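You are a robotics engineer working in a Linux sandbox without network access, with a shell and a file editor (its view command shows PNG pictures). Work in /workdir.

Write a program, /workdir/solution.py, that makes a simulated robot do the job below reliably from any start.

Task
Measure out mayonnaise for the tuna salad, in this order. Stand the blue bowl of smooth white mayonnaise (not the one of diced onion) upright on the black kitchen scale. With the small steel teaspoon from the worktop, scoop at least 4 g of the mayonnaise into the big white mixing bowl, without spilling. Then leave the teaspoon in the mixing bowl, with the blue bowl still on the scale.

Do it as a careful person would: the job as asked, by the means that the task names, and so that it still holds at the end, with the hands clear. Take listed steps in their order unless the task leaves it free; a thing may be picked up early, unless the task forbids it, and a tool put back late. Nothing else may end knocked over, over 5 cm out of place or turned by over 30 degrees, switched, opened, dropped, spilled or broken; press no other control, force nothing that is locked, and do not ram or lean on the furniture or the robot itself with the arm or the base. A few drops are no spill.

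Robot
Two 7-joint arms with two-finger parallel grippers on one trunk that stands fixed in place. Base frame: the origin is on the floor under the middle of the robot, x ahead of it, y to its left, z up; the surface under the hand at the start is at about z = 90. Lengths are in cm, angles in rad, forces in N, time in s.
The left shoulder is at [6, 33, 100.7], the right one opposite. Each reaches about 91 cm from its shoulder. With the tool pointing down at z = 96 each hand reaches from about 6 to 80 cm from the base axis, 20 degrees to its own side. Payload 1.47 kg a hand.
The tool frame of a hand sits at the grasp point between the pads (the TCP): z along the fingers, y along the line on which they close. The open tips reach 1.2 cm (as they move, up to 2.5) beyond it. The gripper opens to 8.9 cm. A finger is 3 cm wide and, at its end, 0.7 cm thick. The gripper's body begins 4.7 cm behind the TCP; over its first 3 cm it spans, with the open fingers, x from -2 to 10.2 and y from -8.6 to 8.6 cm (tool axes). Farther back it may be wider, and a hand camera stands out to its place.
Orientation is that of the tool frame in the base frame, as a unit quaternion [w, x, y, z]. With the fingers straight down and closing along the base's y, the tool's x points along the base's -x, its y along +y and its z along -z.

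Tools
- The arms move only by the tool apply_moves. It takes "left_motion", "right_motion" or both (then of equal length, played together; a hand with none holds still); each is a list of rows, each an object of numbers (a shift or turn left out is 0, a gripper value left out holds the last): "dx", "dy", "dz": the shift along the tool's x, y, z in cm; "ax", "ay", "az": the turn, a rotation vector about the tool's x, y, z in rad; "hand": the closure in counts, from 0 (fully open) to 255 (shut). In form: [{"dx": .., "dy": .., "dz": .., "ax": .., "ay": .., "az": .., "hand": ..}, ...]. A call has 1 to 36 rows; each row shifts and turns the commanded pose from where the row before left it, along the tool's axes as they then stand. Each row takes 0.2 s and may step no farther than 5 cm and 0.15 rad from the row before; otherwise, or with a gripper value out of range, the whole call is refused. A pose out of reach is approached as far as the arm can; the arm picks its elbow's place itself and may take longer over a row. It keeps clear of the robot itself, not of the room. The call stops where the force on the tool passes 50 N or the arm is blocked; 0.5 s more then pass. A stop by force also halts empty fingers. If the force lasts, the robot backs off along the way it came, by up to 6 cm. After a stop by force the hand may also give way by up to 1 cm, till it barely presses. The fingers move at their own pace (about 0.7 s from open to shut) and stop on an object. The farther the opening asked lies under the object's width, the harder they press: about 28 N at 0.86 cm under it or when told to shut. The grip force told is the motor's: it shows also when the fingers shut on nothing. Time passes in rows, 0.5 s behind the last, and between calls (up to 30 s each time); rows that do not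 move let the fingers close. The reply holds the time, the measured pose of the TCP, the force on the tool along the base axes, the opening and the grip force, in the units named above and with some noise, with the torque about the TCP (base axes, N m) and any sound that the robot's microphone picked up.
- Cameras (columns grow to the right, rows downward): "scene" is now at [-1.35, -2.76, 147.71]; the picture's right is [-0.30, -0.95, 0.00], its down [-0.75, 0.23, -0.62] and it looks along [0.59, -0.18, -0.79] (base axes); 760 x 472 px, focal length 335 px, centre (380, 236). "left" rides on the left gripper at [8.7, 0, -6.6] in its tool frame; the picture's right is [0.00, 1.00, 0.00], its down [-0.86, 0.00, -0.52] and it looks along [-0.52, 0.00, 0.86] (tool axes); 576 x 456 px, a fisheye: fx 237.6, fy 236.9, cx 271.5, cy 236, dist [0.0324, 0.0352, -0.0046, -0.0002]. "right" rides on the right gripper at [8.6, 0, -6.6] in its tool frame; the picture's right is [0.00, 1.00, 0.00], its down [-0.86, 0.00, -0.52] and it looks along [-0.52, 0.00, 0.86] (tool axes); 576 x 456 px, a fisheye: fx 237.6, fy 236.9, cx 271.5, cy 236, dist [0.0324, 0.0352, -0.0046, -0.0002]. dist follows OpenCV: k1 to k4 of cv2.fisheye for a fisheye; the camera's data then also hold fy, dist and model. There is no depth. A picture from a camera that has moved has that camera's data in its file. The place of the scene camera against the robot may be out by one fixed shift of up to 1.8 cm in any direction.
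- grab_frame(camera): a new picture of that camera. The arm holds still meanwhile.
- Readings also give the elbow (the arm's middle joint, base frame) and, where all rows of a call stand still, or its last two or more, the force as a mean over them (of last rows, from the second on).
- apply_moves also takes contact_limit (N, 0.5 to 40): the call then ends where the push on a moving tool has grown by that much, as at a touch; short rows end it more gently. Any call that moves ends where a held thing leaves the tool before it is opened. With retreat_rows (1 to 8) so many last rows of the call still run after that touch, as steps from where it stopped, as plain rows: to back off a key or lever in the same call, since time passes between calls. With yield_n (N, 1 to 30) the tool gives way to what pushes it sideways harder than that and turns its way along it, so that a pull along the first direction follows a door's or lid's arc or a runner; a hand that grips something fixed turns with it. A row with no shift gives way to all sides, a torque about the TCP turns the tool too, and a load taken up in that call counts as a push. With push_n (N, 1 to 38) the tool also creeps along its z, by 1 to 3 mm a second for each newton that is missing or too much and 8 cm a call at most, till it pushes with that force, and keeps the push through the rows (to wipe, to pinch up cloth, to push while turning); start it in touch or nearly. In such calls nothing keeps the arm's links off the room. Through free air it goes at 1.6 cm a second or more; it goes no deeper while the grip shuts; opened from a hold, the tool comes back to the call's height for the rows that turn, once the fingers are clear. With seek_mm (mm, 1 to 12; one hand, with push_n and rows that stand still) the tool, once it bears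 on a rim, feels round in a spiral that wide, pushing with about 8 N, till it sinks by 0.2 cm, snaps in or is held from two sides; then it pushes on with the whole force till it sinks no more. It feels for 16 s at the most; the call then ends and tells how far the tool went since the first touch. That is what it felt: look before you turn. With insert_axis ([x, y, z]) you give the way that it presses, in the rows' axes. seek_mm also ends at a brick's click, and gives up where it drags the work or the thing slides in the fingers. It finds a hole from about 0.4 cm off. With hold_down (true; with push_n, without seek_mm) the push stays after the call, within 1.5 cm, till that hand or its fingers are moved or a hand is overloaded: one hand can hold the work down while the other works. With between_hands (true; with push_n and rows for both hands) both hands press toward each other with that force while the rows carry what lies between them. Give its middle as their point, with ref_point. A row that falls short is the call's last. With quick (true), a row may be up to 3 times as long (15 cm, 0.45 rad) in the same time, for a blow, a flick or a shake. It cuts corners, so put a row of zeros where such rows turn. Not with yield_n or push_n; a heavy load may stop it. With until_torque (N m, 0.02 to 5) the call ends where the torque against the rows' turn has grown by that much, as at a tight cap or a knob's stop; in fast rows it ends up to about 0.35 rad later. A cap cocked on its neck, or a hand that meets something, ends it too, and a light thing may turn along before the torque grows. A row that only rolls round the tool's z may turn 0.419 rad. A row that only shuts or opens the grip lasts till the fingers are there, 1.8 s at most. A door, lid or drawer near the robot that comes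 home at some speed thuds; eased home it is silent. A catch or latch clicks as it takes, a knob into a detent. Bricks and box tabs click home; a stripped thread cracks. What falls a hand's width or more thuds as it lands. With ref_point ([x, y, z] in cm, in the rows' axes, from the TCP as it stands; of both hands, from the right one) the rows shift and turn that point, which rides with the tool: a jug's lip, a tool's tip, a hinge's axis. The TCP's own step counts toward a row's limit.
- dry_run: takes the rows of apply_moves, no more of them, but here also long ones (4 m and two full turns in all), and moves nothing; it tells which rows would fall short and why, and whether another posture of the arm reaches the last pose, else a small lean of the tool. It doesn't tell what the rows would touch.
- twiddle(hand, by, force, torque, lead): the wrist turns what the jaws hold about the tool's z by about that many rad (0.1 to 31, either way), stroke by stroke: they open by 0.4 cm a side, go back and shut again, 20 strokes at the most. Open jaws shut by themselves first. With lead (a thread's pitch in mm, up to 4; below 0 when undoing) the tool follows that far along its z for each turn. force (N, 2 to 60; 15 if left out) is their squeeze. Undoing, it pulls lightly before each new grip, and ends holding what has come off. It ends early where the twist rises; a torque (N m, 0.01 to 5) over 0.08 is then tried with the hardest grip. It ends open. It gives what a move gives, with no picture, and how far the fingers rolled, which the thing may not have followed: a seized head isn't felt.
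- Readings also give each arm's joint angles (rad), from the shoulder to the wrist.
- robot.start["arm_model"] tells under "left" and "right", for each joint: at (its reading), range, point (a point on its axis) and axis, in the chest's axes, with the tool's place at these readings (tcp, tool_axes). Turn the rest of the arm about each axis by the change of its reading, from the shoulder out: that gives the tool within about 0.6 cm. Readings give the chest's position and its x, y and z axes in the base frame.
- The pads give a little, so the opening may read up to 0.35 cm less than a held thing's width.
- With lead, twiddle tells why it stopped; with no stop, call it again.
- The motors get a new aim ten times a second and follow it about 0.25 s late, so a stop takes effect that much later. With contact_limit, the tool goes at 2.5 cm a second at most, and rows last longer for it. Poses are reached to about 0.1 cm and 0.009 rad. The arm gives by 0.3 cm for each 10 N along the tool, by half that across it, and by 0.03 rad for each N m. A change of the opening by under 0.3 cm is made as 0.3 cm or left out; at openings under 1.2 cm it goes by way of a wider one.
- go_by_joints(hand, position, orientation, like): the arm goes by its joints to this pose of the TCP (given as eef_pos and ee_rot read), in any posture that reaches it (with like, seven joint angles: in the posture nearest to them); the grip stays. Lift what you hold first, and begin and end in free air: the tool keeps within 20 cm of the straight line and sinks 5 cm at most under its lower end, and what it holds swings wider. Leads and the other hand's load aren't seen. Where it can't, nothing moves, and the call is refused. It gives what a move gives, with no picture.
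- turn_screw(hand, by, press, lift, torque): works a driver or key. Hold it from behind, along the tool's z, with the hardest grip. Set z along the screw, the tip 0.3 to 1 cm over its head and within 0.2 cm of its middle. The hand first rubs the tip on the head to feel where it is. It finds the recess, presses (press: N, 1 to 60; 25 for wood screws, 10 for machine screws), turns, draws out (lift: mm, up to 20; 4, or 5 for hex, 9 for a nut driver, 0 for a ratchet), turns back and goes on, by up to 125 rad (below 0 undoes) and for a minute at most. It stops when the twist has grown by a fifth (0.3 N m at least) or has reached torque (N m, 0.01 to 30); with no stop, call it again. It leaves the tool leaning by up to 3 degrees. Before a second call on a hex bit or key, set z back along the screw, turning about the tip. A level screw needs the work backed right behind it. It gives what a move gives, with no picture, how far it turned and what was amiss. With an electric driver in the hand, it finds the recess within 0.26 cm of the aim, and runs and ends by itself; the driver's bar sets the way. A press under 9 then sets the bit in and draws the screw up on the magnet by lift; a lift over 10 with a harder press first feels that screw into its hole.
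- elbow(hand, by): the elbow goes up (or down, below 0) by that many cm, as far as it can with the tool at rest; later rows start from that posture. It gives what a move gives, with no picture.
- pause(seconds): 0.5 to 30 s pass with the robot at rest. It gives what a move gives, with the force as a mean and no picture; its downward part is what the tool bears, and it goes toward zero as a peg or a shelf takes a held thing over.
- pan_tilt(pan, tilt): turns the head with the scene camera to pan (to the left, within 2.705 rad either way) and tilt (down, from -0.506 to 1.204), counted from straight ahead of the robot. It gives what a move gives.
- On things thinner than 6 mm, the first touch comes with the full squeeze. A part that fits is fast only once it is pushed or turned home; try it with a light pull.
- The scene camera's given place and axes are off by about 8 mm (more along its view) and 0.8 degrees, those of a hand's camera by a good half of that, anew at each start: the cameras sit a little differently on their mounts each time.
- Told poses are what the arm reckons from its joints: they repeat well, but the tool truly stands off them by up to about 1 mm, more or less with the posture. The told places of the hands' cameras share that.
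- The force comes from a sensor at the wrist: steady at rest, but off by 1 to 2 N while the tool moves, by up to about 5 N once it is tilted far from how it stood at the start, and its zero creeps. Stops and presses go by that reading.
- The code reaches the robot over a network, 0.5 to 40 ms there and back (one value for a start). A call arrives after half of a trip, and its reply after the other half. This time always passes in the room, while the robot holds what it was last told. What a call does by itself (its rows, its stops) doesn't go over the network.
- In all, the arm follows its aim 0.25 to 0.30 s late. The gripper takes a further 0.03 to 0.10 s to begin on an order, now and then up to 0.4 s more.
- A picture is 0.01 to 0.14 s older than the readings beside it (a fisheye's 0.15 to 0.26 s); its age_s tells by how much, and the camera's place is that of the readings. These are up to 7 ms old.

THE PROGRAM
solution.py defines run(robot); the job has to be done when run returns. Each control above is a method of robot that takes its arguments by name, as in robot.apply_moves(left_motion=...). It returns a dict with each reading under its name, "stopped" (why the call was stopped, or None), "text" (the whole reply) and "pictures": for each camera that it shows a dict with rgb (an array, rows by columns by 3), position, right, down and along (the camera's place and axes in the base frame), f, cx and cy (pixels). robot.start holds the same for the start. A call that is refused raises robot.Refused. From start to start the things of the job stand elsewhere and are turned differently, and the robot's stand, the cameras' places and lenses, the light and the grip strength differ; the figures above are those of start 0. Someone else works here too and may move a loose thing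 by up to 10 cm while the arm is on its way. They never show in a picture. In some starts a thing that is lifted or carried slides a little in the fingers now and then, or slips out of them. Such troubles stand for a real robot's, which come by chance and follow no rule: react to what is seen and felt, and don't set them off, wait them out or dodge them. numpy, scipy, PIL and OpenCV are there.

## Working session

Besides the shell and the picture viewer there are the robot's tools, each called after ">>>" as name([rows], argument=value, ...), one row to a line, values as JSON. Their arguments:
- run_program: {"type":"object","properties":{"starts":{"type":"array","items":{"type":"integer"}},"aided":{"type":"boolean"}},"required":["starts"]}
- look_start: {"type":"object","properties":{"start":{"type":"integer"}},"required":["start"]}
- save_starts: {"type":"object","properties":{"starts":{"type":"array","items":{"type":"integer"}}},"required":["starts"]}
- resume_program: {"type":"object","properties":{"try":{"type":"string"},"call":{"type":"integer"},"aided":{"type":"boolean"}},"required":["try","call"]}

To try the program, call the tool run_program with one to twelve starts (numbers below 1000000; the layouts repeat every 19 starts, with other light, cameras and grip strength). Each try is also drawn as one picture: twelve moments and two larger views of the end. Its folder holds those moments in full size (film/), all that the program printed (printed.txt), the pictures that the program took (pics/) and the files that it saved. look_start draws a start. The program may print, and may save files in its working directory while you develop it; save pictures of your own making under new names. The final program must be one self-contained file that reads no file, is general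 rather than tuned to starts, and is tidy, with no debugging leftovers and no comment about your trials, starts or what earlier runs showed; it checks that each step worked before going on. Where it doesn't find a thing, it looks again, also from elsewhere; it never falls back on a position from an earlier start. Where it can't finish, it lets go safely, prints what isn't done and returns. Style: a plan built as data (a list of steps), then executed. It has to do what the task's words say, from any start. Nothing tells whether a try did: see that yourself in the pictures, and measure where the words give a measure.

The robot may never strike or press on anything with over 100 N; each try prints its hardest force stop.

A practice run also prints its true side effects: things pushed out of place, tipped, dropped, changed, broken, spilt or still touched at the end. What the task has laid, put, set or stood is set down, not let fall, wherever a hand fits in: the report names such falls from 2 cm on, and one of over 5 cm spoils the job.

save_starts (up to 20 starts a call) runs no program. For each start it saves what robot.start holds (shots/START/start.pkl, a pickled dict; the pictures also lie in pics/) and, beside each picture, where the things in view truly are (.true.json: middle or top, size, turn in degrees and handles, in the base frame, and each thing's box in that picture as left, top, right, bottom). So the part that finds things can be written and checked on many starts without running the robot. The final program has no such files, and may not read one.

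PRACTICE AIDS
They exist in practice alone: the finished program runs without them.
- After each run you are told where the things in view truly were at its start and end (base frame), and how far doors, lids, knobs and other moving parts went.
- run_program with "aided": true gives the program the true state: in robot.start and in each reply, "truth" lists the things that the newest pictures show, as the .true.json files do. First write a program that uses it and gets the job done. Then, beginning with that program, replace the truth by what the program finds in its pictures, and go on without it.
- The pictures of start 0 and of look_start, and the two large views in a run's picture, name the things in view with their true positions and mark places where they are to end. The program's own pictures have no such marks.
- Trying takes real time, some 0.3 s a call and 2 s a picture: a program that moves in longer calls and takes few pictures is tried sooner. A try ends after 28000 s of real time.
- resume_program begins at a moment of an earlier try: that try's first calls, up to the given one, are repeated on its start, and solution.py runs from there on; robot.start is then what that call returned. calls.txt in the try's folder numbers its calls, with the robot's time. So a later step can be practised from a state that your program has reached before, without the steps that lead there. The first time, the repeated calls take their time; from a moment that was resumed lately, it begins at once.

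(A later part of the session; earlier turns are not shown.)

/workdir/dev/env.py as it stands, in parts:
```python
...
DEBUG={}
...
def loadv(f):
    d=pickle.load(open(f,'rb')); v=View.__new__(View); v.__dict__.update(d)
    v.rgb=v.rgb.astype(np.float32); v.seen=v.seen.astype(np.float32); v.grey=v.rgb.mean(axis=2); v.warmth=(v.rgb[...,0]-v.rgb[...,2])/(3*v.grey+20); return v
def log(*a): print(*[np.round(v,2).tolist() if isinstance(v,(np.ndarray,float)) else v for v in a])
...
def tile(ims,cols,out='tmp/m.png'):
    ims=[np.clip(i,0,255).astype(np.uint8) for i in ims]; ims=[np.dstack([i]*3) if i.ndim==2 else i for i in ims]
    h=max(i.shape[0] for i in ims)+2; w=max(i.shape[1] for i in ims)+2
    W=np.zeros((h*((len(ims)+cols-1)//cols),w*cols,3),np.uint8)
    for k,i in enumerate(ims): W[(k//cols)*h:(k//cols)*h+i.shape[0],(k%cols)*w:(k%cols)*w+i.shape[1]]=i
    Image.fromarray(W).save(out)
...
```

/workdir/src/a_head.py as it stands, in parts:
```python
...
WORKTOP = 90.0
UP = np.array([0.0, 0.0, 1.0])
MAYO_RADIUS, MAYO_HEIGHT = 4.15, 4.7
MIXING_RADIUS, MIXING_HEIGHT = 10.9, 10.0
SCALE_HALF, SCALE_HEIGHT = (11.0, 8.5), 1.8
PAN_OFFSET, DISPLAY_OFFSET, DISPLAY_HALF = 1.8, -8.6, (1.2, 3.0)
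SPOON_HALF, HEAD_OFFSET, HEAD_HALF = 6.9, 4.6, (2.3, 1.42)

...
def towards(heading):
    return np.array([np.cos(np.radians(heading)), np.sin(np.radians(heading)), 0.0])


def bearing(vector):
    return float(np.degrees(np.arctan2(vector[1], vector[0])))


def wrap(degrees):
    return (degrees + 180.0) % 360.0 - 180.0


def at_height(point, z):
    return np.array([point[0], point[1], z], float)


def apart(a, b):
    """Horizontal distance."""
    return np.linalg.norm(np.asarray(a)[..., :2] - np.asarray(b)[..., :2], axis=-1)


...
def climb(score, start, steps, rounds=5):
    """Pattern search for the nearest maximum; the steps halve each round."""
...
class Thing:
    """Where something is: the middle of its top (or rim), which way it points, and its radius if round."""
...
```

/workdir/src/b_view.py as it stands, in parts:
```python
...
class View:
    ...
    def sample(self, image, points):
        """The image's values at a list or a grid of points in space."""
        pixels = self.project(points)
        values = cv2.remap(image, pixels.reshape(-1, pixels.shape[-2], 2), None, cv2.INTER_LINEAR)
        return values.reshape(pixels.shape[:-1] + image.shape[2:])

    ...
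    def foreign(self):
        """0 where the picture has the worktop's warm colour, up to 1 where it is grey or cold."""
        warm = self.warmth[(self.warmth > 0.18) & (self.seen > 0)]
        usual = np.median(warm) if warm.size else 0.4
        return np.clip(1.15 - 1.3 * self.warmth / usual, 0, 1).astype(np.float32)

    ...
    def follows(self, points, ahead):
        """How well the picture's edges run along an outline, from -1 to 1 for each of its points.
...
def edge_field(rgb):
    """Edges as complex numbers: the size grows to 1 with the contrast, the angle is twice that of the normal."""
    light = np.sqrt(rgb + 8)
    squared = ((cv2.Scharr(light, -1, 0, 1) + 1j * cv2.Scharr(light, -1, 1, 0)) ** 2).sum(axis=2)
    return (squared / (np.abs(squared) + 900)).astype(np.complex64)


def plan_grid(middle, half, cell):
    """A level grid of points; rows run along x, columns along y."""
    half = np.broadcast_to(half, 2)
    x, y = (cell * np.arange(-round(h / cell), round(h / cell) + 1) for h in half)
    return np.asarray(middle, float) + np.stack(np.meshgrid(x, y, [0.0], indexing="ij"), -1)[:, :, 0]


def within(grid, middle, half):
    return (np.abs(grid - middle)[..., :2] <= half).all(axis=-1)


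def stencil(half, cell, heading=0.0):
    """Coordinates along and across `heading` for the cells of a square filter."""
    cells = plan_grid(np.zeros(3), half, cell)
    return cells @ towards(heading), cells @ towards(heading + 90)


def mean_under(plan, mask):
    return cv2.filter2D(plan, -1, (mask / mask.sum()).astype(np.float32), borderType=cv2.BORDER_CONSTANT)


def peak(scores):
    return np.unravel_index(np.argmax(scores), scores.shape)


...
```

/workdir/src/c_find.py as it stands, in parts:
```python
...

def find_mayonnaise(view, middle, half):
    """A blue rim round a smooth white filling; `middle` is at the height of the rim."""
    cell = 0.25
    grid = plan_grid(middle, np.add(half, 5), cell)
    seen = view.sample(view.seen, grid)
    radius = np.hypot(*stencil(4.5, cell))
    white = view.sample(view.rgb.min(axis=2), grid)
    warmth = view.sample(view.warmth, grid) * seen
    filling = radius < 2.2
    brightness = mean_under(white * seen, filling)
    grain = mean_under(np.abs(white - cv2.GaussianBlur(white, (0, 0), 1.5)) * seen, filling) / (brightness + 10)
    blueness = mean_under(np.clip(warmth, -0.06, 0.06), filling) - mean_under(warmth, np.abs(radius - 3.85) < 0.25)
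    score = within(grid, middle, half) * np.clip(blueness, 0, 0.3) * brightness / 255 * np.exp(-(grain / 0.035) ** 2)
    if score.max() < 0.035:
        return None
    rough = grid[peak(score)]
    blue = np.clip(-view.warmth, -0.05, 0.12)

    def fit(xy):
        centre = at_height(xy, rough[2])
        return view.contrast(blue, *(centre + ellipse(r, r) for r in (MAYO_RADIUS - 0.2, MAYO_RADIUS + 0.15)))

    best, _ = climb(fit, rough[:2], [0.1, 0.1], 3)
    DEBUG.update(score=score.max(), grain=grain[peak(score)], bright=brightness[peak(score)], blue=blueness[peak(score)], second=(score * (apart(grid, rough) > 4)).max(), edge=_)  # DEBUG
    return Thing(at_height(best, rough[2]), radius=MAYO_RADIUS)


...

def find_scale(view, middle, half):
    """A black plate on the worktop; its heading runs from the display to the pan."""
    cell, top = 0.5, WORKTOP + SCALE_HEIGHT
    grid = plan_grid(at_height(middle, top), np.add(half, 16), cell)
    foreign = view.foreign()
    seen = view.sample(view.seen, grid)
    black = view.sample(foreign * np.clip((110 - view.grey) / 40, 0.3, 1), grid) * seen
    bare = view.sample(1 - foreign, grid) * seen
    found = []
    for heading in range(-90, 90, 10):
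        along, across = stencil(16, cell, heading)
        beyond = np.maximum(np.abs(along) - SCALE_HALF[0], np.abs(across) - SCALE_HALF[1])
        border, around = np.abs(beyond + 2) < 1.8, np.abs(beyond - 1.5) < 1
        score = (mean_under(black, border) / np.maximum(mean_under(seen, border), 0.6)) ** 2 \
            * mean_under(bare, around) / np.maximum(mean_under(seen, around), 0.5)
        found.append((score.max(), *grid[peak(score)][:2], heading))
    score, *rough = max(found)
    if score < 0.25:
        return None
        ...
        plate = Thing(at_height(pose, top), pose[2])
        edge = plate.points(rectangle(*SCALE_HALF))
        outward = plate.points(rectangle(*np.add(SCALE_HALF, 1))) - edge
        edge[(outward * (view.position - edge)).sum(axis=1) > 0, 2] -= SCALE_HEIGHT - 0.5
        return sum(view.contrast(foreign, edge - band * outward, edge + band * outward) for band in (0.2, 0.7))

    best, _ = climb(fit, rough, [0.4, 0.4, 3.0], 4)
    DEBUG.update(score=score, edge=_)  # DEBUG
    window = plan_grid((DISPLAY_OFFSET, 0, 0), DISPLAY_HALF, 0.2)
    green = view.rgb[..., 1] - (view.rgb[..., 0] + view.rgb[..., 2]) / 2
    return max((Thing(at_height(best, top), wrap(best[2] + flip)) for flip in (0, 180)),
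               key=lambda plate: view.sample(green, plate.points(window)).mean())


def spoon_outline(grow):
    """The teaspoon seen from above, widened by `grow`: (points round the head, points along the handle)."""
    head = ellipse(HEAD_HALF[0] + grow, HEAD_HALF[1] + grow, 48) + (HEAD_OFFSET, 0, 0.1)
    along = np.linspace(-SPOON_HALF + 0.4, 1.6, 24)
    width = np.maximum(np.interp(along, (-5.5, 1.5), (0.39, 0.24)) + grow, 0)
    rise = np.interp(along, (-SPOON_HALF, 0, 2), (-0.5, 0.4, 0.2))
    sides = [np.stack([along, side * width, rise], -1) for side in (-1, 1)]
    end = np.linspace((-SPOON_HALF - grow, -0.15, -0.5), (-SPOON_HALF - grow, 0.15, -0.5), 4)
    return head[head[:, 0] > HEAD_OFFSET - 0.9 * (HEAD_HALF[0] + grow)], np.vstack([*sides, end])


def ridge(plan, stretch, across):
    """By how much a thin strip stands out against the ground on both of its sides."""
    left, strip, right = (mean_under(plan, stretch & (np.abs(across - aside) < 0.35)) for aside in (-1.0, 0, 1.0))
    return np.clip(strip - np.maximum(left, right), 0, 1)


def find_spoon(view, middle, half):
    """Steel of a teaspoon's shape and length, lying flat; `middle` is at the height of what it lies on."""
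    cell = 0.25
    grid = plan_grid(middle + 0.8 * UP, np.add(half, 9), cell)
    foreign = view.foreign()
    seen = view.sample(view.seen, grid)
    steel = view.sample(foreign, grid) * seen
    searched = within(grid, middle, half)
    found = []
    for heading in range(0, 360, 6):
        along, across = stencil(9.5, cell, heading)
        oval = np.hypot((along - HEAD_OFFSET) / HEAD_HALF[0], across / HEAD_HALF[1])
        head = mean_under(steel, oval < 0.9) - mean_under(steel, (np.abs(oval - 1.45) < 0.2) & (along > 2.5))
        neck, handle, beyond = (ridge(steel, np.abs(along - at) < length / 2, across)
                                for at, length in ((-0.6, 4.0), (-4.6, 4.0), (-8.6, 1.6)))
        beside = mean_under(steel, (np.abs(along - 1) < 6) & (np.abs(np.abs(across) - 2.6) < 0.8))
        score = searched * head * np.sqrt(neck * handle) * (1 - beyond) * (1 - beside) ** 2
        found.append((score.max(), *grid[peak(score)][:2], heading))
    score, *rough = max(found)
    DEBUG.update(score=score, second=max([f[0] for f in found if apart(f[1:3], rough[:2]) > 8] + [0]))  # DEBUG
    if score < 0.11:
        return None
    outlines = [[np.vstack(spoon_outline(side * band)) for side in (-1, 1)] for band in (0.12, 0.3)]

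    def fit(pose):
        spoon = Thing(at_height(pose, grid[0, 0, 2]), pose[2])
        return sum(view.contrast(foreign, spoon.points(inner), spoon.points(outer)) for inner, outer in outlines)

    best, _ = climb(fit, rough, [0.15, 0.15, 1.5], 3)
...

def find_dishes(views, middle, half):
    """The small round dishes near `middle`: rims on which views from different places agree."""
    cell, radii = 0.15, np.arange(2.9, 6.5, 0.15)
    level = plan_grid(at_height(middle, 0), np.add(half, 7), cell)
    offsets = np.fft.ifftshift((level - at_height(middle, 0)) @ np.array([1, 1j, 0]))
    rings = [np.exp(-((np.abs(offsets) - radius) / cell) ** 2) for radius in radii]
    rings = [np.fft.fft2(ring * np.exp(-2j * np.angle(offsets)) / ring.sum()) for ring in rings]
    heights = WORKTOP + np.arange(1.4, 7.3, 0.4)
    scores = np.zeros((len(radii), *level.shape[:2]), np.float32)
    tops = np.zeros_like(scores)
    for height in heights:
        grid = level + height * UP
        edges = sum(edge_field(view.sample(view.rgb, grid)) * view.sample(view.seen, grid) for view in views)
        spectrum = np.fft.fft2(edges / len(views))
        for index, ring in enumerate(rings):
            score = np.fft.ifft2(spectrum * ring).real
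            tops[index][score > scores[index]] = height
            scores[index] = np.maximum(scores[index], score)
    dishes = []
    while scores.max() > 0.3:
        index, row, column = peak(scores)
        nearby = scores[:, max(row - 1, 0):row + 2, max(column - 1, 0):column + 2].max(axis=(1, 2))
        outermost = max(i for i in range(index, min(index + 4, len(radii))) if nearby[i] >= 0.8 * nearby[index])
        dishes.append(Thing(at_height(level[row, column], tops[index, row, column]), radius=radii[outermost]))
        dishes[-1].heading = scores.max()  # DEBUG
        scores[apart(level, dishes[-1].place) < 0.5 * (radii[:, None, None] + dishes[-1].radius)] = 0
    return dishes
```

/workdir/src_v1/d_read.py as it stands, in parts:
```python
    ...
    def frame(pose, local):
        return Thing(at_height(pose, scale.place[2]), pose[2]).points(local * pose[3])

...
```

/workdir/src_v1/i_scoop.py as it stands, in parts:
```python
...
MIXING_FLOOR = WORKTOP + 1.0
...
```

View /workdir/tmp/m.png

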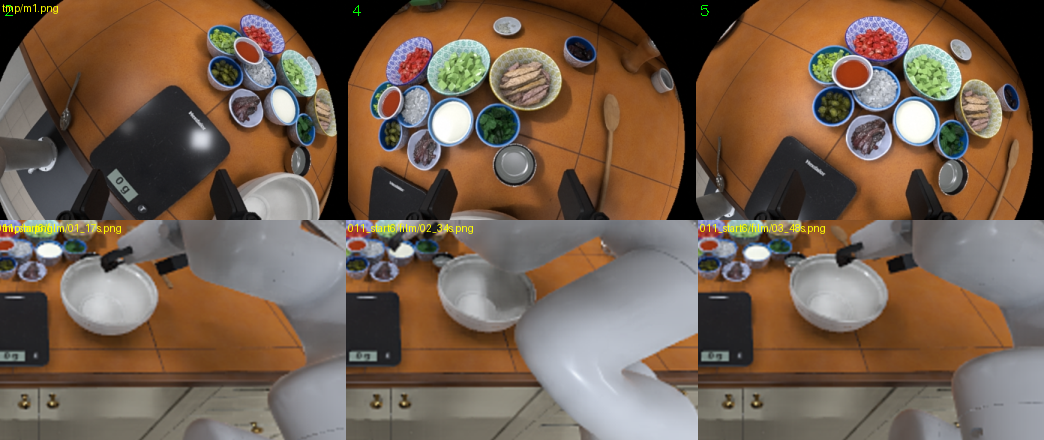

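```bash
cd /workdir && python3 - <<'E'
p='src/a_head.py'; s=open(p).read()
s=s.replace("SPOON_HALF, HEAD_OFFSET, HEAD_HALF = 6.9, 4.6, (2.3, 1.42)","SPOON_MIDDLE, HEAD_OFFSET, HEAD_HALF = 0.8, 4.6, (2.28, 1.39)")
s=s.replace("MIXING_RADIUS, MIXING_HEIGHT = 10.9, 10.0\n","MIXING_RADIUS, MIXING_HEIGHT, MIXING_FLOOR = 10.9, 10.0, 1.0\n")
open(p,'w').write(s)

p='src/c_find.py'; s=open(p).read()
# mayonnaise
a=s.index("def find_mayonnaise"); b=s.index("    if score.max() < 0.035:")
s=s[:a]+'''def find_mayonnaise(view, middle, half, smooth):
    """A blue rim round a white filling, `smooth` unless scooped from; `middle` is at the height of the rim."""
    cell = 0.25
    grid = plan_grid(middle, np.add(half, 5), cell)
    seen = view.sample(view.seen, grid)
    radius = np.hypot(*stencil(4.5, cell))
    white, warmth = view.sample(view.rgb.min(axis=2), grid), view.sample(view.warmth, grid)
    filling, rim = radius < 2.2, np.abs(radius - 3.85) < 0.25
    brightness = mean_seen(white, seen, filling)
    grain = mean_seen(np.abs(white - cv2.GaussianBlur(white, (0, 0), 1.5)), seen, filling) / (brightness + 10)
    blueness = mean_seen(np.clip(warmth, -0.06, 0.06), seen, filling) - mean_seen(warmth, seen, rim)
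    score = within(grid, middle, half) * np.clip(blueness, 0, 0.3) * brightness / 255 * np.exp(-smooth * (grain / 0.035) ** 2)
'''+s[b:]
s=s.replace('''    score = (mean_under(view.sample(pale, grid) * seen, inside) / np.maximum(mean_under(seen, inside), 0.7)) ** 3 \\
        * mean_under(view.sample(1 - foreign, grid) * seen, around) / np.maximum(mean_under(seen, around), 0.6)
''','''    score = mean_seen(view.sample(pale, grid), seen, inside) ** 3 * mean_seen(view.sample(1 - foreign, grid), seen, around)
''')
s=s.replace('def find_scale(view, middle, half):','def find_scale(view, middle, half, heading=None):')
s=s.replace('''its heading runs from the display to the pan."""''','''its heading runs from the display to the pan and may be known roughly."""''')
s=s.replace('''0.3, 1), grid) * seen
    bare = view.sample(1 - foreign, grid) * seen
    found = []
    for heading in range(-90, 90, 10):
        along, across = stencil(16, cell, heading)''','''0.3, 1), grid)
    bare = view.sample(1 - foreign, grid)
    found = []
    for angle in np.arange(-90, 90, 10) if heading is None else heading + np.arange(-30, 31, 10):
        along, across = stencil(16, cell, angle)''')
s=s.replace('''        score = (mean_under(black, border) / np.maximum(mean_under(seen, border), 0.6)) ** 2 \\
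            * mean_under(bare, around) / np.maximum(mean_under(seen, around), 0.5)
        found.append((score.max(), *grid[peak(score)][:2], heading))''','''        score = mean_seen(black, seen, border) ** 2 * mean_seen(bare, seen, around)
        found.append((score.max(), *grid[peak(score)][:2], angle))''')
s=s.replace('''    window = plan_grid((DISPLAY_OFFSET''','''    if heading is not None:
        return Thing(at_height(best, top), best[2])
    window = plan_grid((DISPLAY_OFFSET''')
# spoon
a=s.index("def spoon_outline"); b=s.index("def ridge")
s=s[:a]+s[b:]
s=s.replace('''def find_spoon(view, middle, half):
    """Steel of a teaspoon's shape and length, lying flat; `middle` is at the height of what it lies on."""''','''def glimpse_spoon(view, middle, half):
    """Steel of a teaspoon's shape and length on the bare worktop; this works from afar."""''')
s=s.replace("grid = plan_grid(middle + 0.8 * UP, np.add(half, 9), cell)\n    foreign = view.foreign()\n    seen = view.sample(view.seen, grid)\n    steel = view.sample(foreign, grid) * seen\n","grid = plan_grid(at_height(middle, WORKTOP + SPOON_MIDDLE), np.add(half, 9), cell)\n    steel = view.sample(view.foreign() * view.seen, grid)\n")
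a=s.index("    if score < 0.11:"); b=s.index("def find_dishes")
s=s[:a]+'''    return Thing(at_height(rough, grid[0, 0, 2]), wrap(rough[2])) if score > 0.11 else None


'''+s[b:]
s+='''def dollop_area(view, mixing):
    """How many square cm of the mixing bowl's bottom are covered with something creamy."""
    cell = 0.1
    grid = plan_grid(at_height(mixing.place, WORKTOP + MIXING_FLOOR + 0.5), 7.0, cell)
    seen = cv2.erode(view.sample(view.seen, grid), np.ones((5, 5))) > 0.9
    plan = cv2.GaussianBlur(view.sample(view.rgb, grid), (0, 0), 2)
    yellow = plan @ np.float32([-0.35, 1.0, -0.65]) / (plan.mean(axis=2) + 10)
    bottom = seen & (apart(grid, mixing.place) < 6.5)
    creamy = bottom & (yellow > np.percentile(yellow[bottom], 35) + 0.02) if bottom.any() else bottom
    DEBUG.update(yellow=yellow, creamy=creamy)  # DEBUG
    return ndimage.binary_opening(creamy, iterations=5).sum() * cell ** 2


# ---------------------------------------------------------------------------- the teaspoon's shape

def handle_point(along, side=0):
    """A point on the handle's middle line or on one of its edges, in the spoon's own frame."""
    return np.stack([along, side * np.interp(along, (-5.5, -2, 1.7), (0.4, 0.28, 0.14)),
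                     np.interp(along, (-6.9, -3, 0, 2), (-0.59, 0.11, 0.48, 0.32))], -1)


def spoon_outline(step):
    """Forty points round the head and forty along the handle's edges, moved on by `step`."""
    angles, along = np.linspace(-2.6, 2.6, 40) + step, np.linspace(-6.5, 1.7, 20) + step
    head = np.stack([HEAD_OFFSET + HEAD_HALF[0] * np.cos(angles), HEAD_HALF[1] * np.sin(angles), np.full(40, 0.15)], -1)
    return np.vstack([head, handle_point(along, -1), handle_point(along, 1)])


SPOON_OUTLINE = np.stack([spoon_outline(0.0), spoon_outline(0.04)])
SPOON_MATCH = 0.2


def spoon_match(views, outlines):
    """How well head and handle of each placed SPOON_OUTLINE follow the views' edges, from 0 to 1."""
    outlines = np.asarray(outlines)
    fits = np.mean([view.follows(outlines[..., 0, :, :], outlines[..., 1, :, :]) for view in views], axis=0)
    return np.sqrt(np.maximum(fits[..., :40].mean(axis=-1), 0) * np.maximum(fits[..., 40:].mean(axis=-1), 0))


def best_spoon(views, spoons):
    matches = spoon_match(views, [spoon.points(SPOON_OUTLINE) for spoon in spoons])
    return spoons[int(np.argmax(matches))], matches.max()


def spoon_candidates(view, middle, half, count=6):
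    """The most spoon-like outlines in one view from above, whatever they lie on; their heights are vague."""
    cell = 0.18
    level = plan_grid(at_height(middle, 0), half + 8, cell)
    heights = WORKTOP + np.array([0.8, 2.4, 4.0, 5.6])
    spectra = np.array([np.fft.fft2(edge_field(view.sample(view.rgb, level + height * UP))
                                    * view.sample(view.seen, level + height * UP)) for height in heights])
    searched = within(level, middle, half)
    found = []
    for heading in range(0, 360, 3):
        points, ahead = Thing(np.zeros(3), heading).points(SPOON_OUTLINE)
        doubled_normals = -np.exp(2j * np.angle((ahead - points) @ np.array([1, 1j, 0])))
        score = searched
        for part in np.split(np.arange(80), (20, 40)):
            kernel = np.zeros(level.shape[:2], np.complex64)
            np.add.at(kernel, tuple(-np.round(points[part, :2] / cell).astype(int).T), doubled_normals[part].conj())
            score = score * np.maximum(np.fft.ifft2(spectra * np.fft.fft2(kernel)).real, 0)
        layer, row, column = peak(score)
        found.append((score.max(), Thing(level[row, column] + heights[layer] * UP, heading)))
    candidates = []
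    for _, spoon in sorted(found, key=lambda pair: -pair[0]):
        if all(apart(spoon.place, other.place) > 2.5 or abs(wrap(spoon.heading - other.heading)) > 20 for other in candidates):
            candidates.append(spoon)
    return candidates[:count]


def placed_in_depth(views, candidate):
    """Gives a candidate from the first view the height and pitch on which all views agree."""
    head = candidate.points((HEAD_OFFSET, 0, 0))
    sight = (views[0].position - head) / np.linalg.norm(views[0].position - head)
    spoons = []
    for height, slope in product(WORKTOP + np.arange(0.5, 8.6, 0.3), np.arange(-0.9, 0.91, 0.04)):
        axis = towards(candidate.heading) + slope * sight
        axis /= np.linalg.norm(axis)
        place = head + sight * (height - head[2]) / sight[2] - HEAD_OFFSET * axis
        spoons.append(Thing(place, bearing(axis), np.degrees(np.arcsin(axis[2]))))
    rough, _ = best_spoon(views, spoons)
    pose, _ = climb(lambda p: spoon_match(views, Thing(p[:3], *p[3:]).points(SPOON_OUTLINE)),
                    [*rough.place, rough.heading, rough.pitch], [0.16, 0.16, 0.3, 1.5, 2.5], 3)
    return Thing(pose[:3], *pose[3:])


def find_spoon(views, middle, half):
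    """The teaspoon in views from different places, flat or propped up on something."""
    spoon, match = best_spoon(views, [placed_in_depth(views, found) for found in spoon_candidates(views[0], middle, half)])
    DEBUG.update(match=match, pitch=spoon.pitch, z=spoon.place[2])  # DEBUG
    return spoon if match > SPOON_MATCH else None


def refit_spoon(view, spoon):
    """The teaspoon's exact place, if it still lies within a centimetre of where it was seen."""
    for step in (0.16, 0.04):
        shifts = plan_grid(np.zeros(3), 5 * step, step).reshape(-1, 3)
        spoon, match = best_spoon([view], [Thing(spoon.place + shift, spoon.heading + 8 * step * swing, spoon.pitch)
                                           for shift in shifts for swing in range(-2, 3)])
    DEBUG.update(match=match)  # DEBUG
    return spoon if match > SPOON_MATCH else None


'''
open(p,'w').write(s)
p='src/b_view.py'; s=open(p).read()
s=s.replace('''def peak(''','''def mean_seen(plan, seen, mask):
    """Like mean_under, over what is seen; it fades where much is hidden."""
    return mean_under(plan * seen, mask) / np.maximum(mean_under(seen, mask), 0.6)


def peak(''')
open(p,'w').write(s)
E
cat > tmp/a.py <<'E'
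exec(open('dev/env.py').read())
def V(d,*ns): return [loadv(glob.glob(f'runs/{d}/v{n:03d}_*.pkl')[0]) for n in ns]
def t(d,ns,mid):
    vs=V(d,*ns); t0=time.time(); c=spoon_candidates(vs[0],np.array([*mid,90.]),13); t1=time.time()
    R=[placed_in_depth(vs,k) for k in c]
    print(d,ns,round(t1-t0,1),round(time.time()-t1,1))
    for r in R[:6]: print('   ',r.place.round(2),round(r.heading,1),round(r.pitch,1),round(float(spoon_match(vs,r.points(SPOON_OUTLINE))),2))
t('011_start1',(25,23,24),(41,25))
t('011_start1',(29,31,23),(62,25))
t('009_start11',(10,12,15),(41,25))
t('010_start11',(24,),(46,-18))
ims=[]
for d,a,b,c in (('010_start11',20,22,(45.8,-18.05)),('011_start5',21,23,(45.3,-28.4)),('011_start6',38,40,(44.4,-22.2))):
    for v in V(d,a,b):
        print(dollop_area(v,Thing(np.array([*c,100])))); y=DEBUG['yellow']; ims+=[128+(y-np.median(y))*2500,DEBUG['creamy']*255.]
tile(ims,4)
E
python3 tmp/a.py
```

```text
011_start1 (25, 23, 24) 2.0 1.2
    [40.74 21.45 91.53] -47.3 11.9 0.52
    [28.79 27.28 91.31] -65.2 30.4 0.17
    [28.95 27.03 87.46] -94.8 25.9 0.23
    [52.95  9.83 91.35] -88.1 4.3 0.3
    [29.95 30.69 90.43] -94.8 12.5 0.16
    [46.71 14.56 93.38] 129.5 -10.1 0.32
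011_start1 (29, 31, 23) 1.8 1.1
    [73.44 14.28 94.1 ] -99.8 2.8 0.39
    [73.06 18.1  94.96] 9.9 -17.8 0.23
    [72.86 13.83 94.58] 108.0 16.7 0.45
    [72.87 15.9  94.56] 105.9 -1.7 0.39
    [75.94 11.52 93.43] -47.8 -27.5 0.3
    [70.56 16.03 96.24] 133.6 14.0 0.27
009_start11 (10, 12, 15) 1.9 1.2
    [40.3  21.93 89.9 ] -6.3 11.0 0.47
    [30.35 27.52 94.61] -85.0 -7.3 0.26
    [30.36 26.43 94.03] 86.0 -0.3 0.21
    [30.33 25.99 90.78] -84.6 27.9 0.25
    [28.73 24.62 90.66] 61.5 33.5 0.19
    [30.54 20.22 95.08] 91.0 -20.8 0.22
010_start11 (24,) 1.8 0.6
    [ 44.59 -16.91  92.43] -53.7 -14.5 0.41
    [55.71 -9.51 97.64] 120.4 0.1 0.5
    [53.16 -6.31 96.86] -21.0 -0.1 0.37
    [54.15 -5.91 95.92] 142.6 5.4 0.31
    [ 61.15 -27.17  92.25] 59.6 25.0 0.2
    [ 33.07 -27.58  94.62] -50.4 13.7 0.3
0.0
0.0
0.0
0.0
0.0
0.0
```

View /workdir/tmp/m.png

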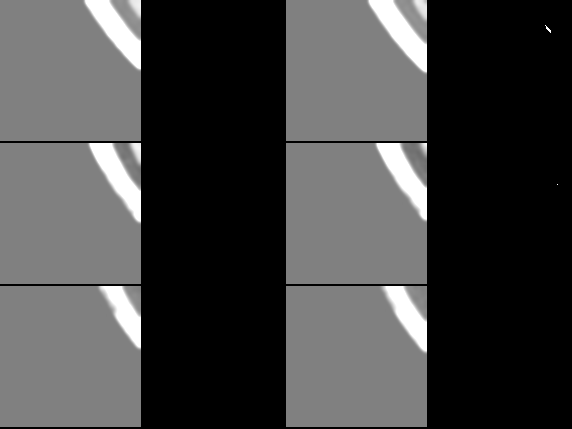

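```bash
cd /workdir && sed -i '/^MIXING_FLOOR = WORKTOP + 1.0/d' src/i_scoop.py && cat > tmp/b.py <<'E'
exec(open('dev/env.py').read())
def V(d,*ns): return [loadv(glob.glob(f'runs/{d}/v{n:03d}_*.pkl')[0]) for n in ns]
O=SPOON_OUTLINE; tan=O[1]-O[0]; nor=np.stack([tan[:,1],-tan[:,0],0*tan[:,0]],-1); nor/=np.linalg.norm(nor,axis=1,keepdims=True); nor[60:]*=-1
def t(d,ns,mid):
    vs=V(d,*ns); c=spoon_candidates(vs[0],np.array([*mid,90.]),13)
    R=[placed_in_depth(vs,k) for k in c]; print(d,ns)
    for r in R[:4]:
        f=np.mean([v.follows(*r.points(O)) for v in vs],0).reshape(8,10).mean(1)
        g=np.mean([v.follows(*r.points(O+0.6*nor)) for v in vs],0).reshape(8,10).mean(1)
        gm=lambda x:round(float(np.exp(np.log(np.maximum(x,0.01)).mean())),2)
        print('   ',r.place.round(1),f.round(1),g.round(1),gm(f),gm(f-np.maximum(g,0)))
t('011_start1',(25,23,24),(41,25))
t('011_start1',(29,31,23),(62,25))
t('009_start11',(10,12,15),(41,25))
t('010_start11',(24,),(46,-18))
t('010_start11',(3,4,5),(69,-3))
ims=[]
for d,a,b,c in (('010_start11',20,22,(45.8,-18.05)),('011_start5',21,23,(45.3,-28.4)),('011_start6',38,40,(44.4,-22.2))):
    for v in V(d,a,b):
        print(dollop_area(v,Thing(np.array([*c,100])))); y=DEBUG['yellow']; ims+=[128+(y-np.median(y))*2500,DEBUG['creamy']*255.]
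tile(ims,4)
E
python3 tmp/b.py
```

```text
011_start1 (25, 23, 24)
    [40.7 21.4 91.5] [0.6 0.6 0.5 0.4 0.5 0.5 0.6 0.5] [ 0.   0.   0.   0.   0.  -0.   0.1  0. ] 0.52 0.5
    [28.8 27.3 91.3] [0.2 0.1 0.3 0.2 0.4 0.2 0.  0. ] [ 0.  -0.   0.   0.   0.   0.1 -0.   0.1] 0.11 0.1
    [29.  27.  87.5] [0.3 0.2 0.3 0.3 0.1 0.4 0.2 0.2] [0.  0.  0.1 0.  0.1 0.1 0.3 0.1] 0.21 0.08
    [53.   9.8 91.4] [ 0.2  0.1  0.9  0.4  0.1  0.4 -0.   0.6] [ 0.2 -0.   0.   0.   0.   0.2  0.   0. ] 0.16 0.11
011_start1 (29, 31, 23)
    [73.4 14.3 94.1] [0.1 0.  0.7 0.7 0.6 0.4 0.3 0.3] [ 0.1 -0.1  0.2  0.3  0.2  0.3 -0.   0.2] 0.25 0.13
    [73.1 18.1 95. ] [0.2 0.3 0.1 0.2 0.5 0.1 0.4 0.1] [-0.2  0.   0.1  0.2  0.3  0.1 -0.1 -0. ] 0.2 0.09
    [72.9 13.8 94.6] [0.6 0.4 0.3 0.3 0.7 0.5 0.4 0.5] [ 0.2  0.1  0.  -0.1  0.2  0.4  0.1  0.4] 0.43 0.25
    [72.9 15.9 94.6] [0.6 0.7 0.  0.1 0.3 0.4 0.6 0.4] [ 0.5  0.3 -0.1 -0.   0.2  0.3  0.4  0.3] 0.29 0.12
009_start11 (10, 12, 15)
    [40.3 21.9 89.9] [0.3 0.7 0.4 0.3 0.5 0.4 0.6 0.5] [ 0.  0.  0.  0.  0.  0. -0. -0.] 0.45 0.43
    [30.3 27.5 94.6] [ 0.1  0.   0.3  0.4 -0.   0.2  0.5  0.5] [-0. -0.  0.  0.  0.  0.  0. -0.] 0.14 0.14
    [30.4 26.4 94. ] [ 0.4  0.2 -0.   0.   0.2  0.4  0.4  0.3] [ 0.   0.  -0.1  0.   0.  -0.   0.   0. ] 0.13 0.12
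    [30.3 26.  90.8] [0.3 0.2 0.2 0.3 0.2 0.1 0.3 0.4] [ 0.  -0.1  0.   0.   0.  -0.   0.   0.1] 0.24 0.22
010_start11 (24,)
    [ 44.6 -16.9  92.4] [0.2 0.4 0.2 0.3 0.9 0.4 0.6 0.4] [ 0.   0.   0.1  0.   0.   0.   0.  -0. ] 0.39 0.35
    [55.7 -9.5 97.6] [0.6 0.3 0.5 0.5 0.9 0.2 0.7 0.3] [-0.1  0.1 -0.1  0.4  0.   0.  -0.   0.2] 0.45 0.31
    [53.2 -6.3 96.9] [ 0.6 -0.  -0.   0.5  0.6  0.3  1.   0.2] [ 0.4 -0.  -0.1  0.1  0.   0.2 -0.   0. ] 0.18 0.12
    [54.2 -5.9 95.9] [ 0.3  0.1 -0.   0.3  0.9  0.3  0.6  0.4] [ 0.1 -0.   0.1  0.2  0.1  0.1 -0.   0.2] 0.22 0.15
010_start11 (3, 4, 5)
    [73.2 10.5 94.2] [0.7 0.8 0.1 0.4 0.2 0.6 0.5 0.5] [ 0.1  0.3 -0.   0.1  0.   0.2  0.3  0.3] 0.39 0.27
    [73.1  6.6 96.1] [0.1 0.1 0.8 0.8 0.2 0.2 0.5 0.4] [-0.   0.2  0.2  0.1  0.1  0.1  0.   0.3] 0.29 0.15
    [ 67.  -11.3  92.3] [0.5 0.4 0.  0.  0.6 0.3 0.4 0.1] [ 0.   0.  -0.  -0.   0.1  0.   0.  -0.1] 0.16 0.15
    [73.4 -6.4 92.9] [0.2 0.1 0.6 0.8 0.6 0.2 0.7 0.2] [-0.1 -0.   0.6  0.1  0.1  0.   0.3  0. ] 0.32 0.17
27.160000000000004
33.71000000000001
27.900000000000006
36.370000000000005
26.910000000000004
28.550000000000004
```

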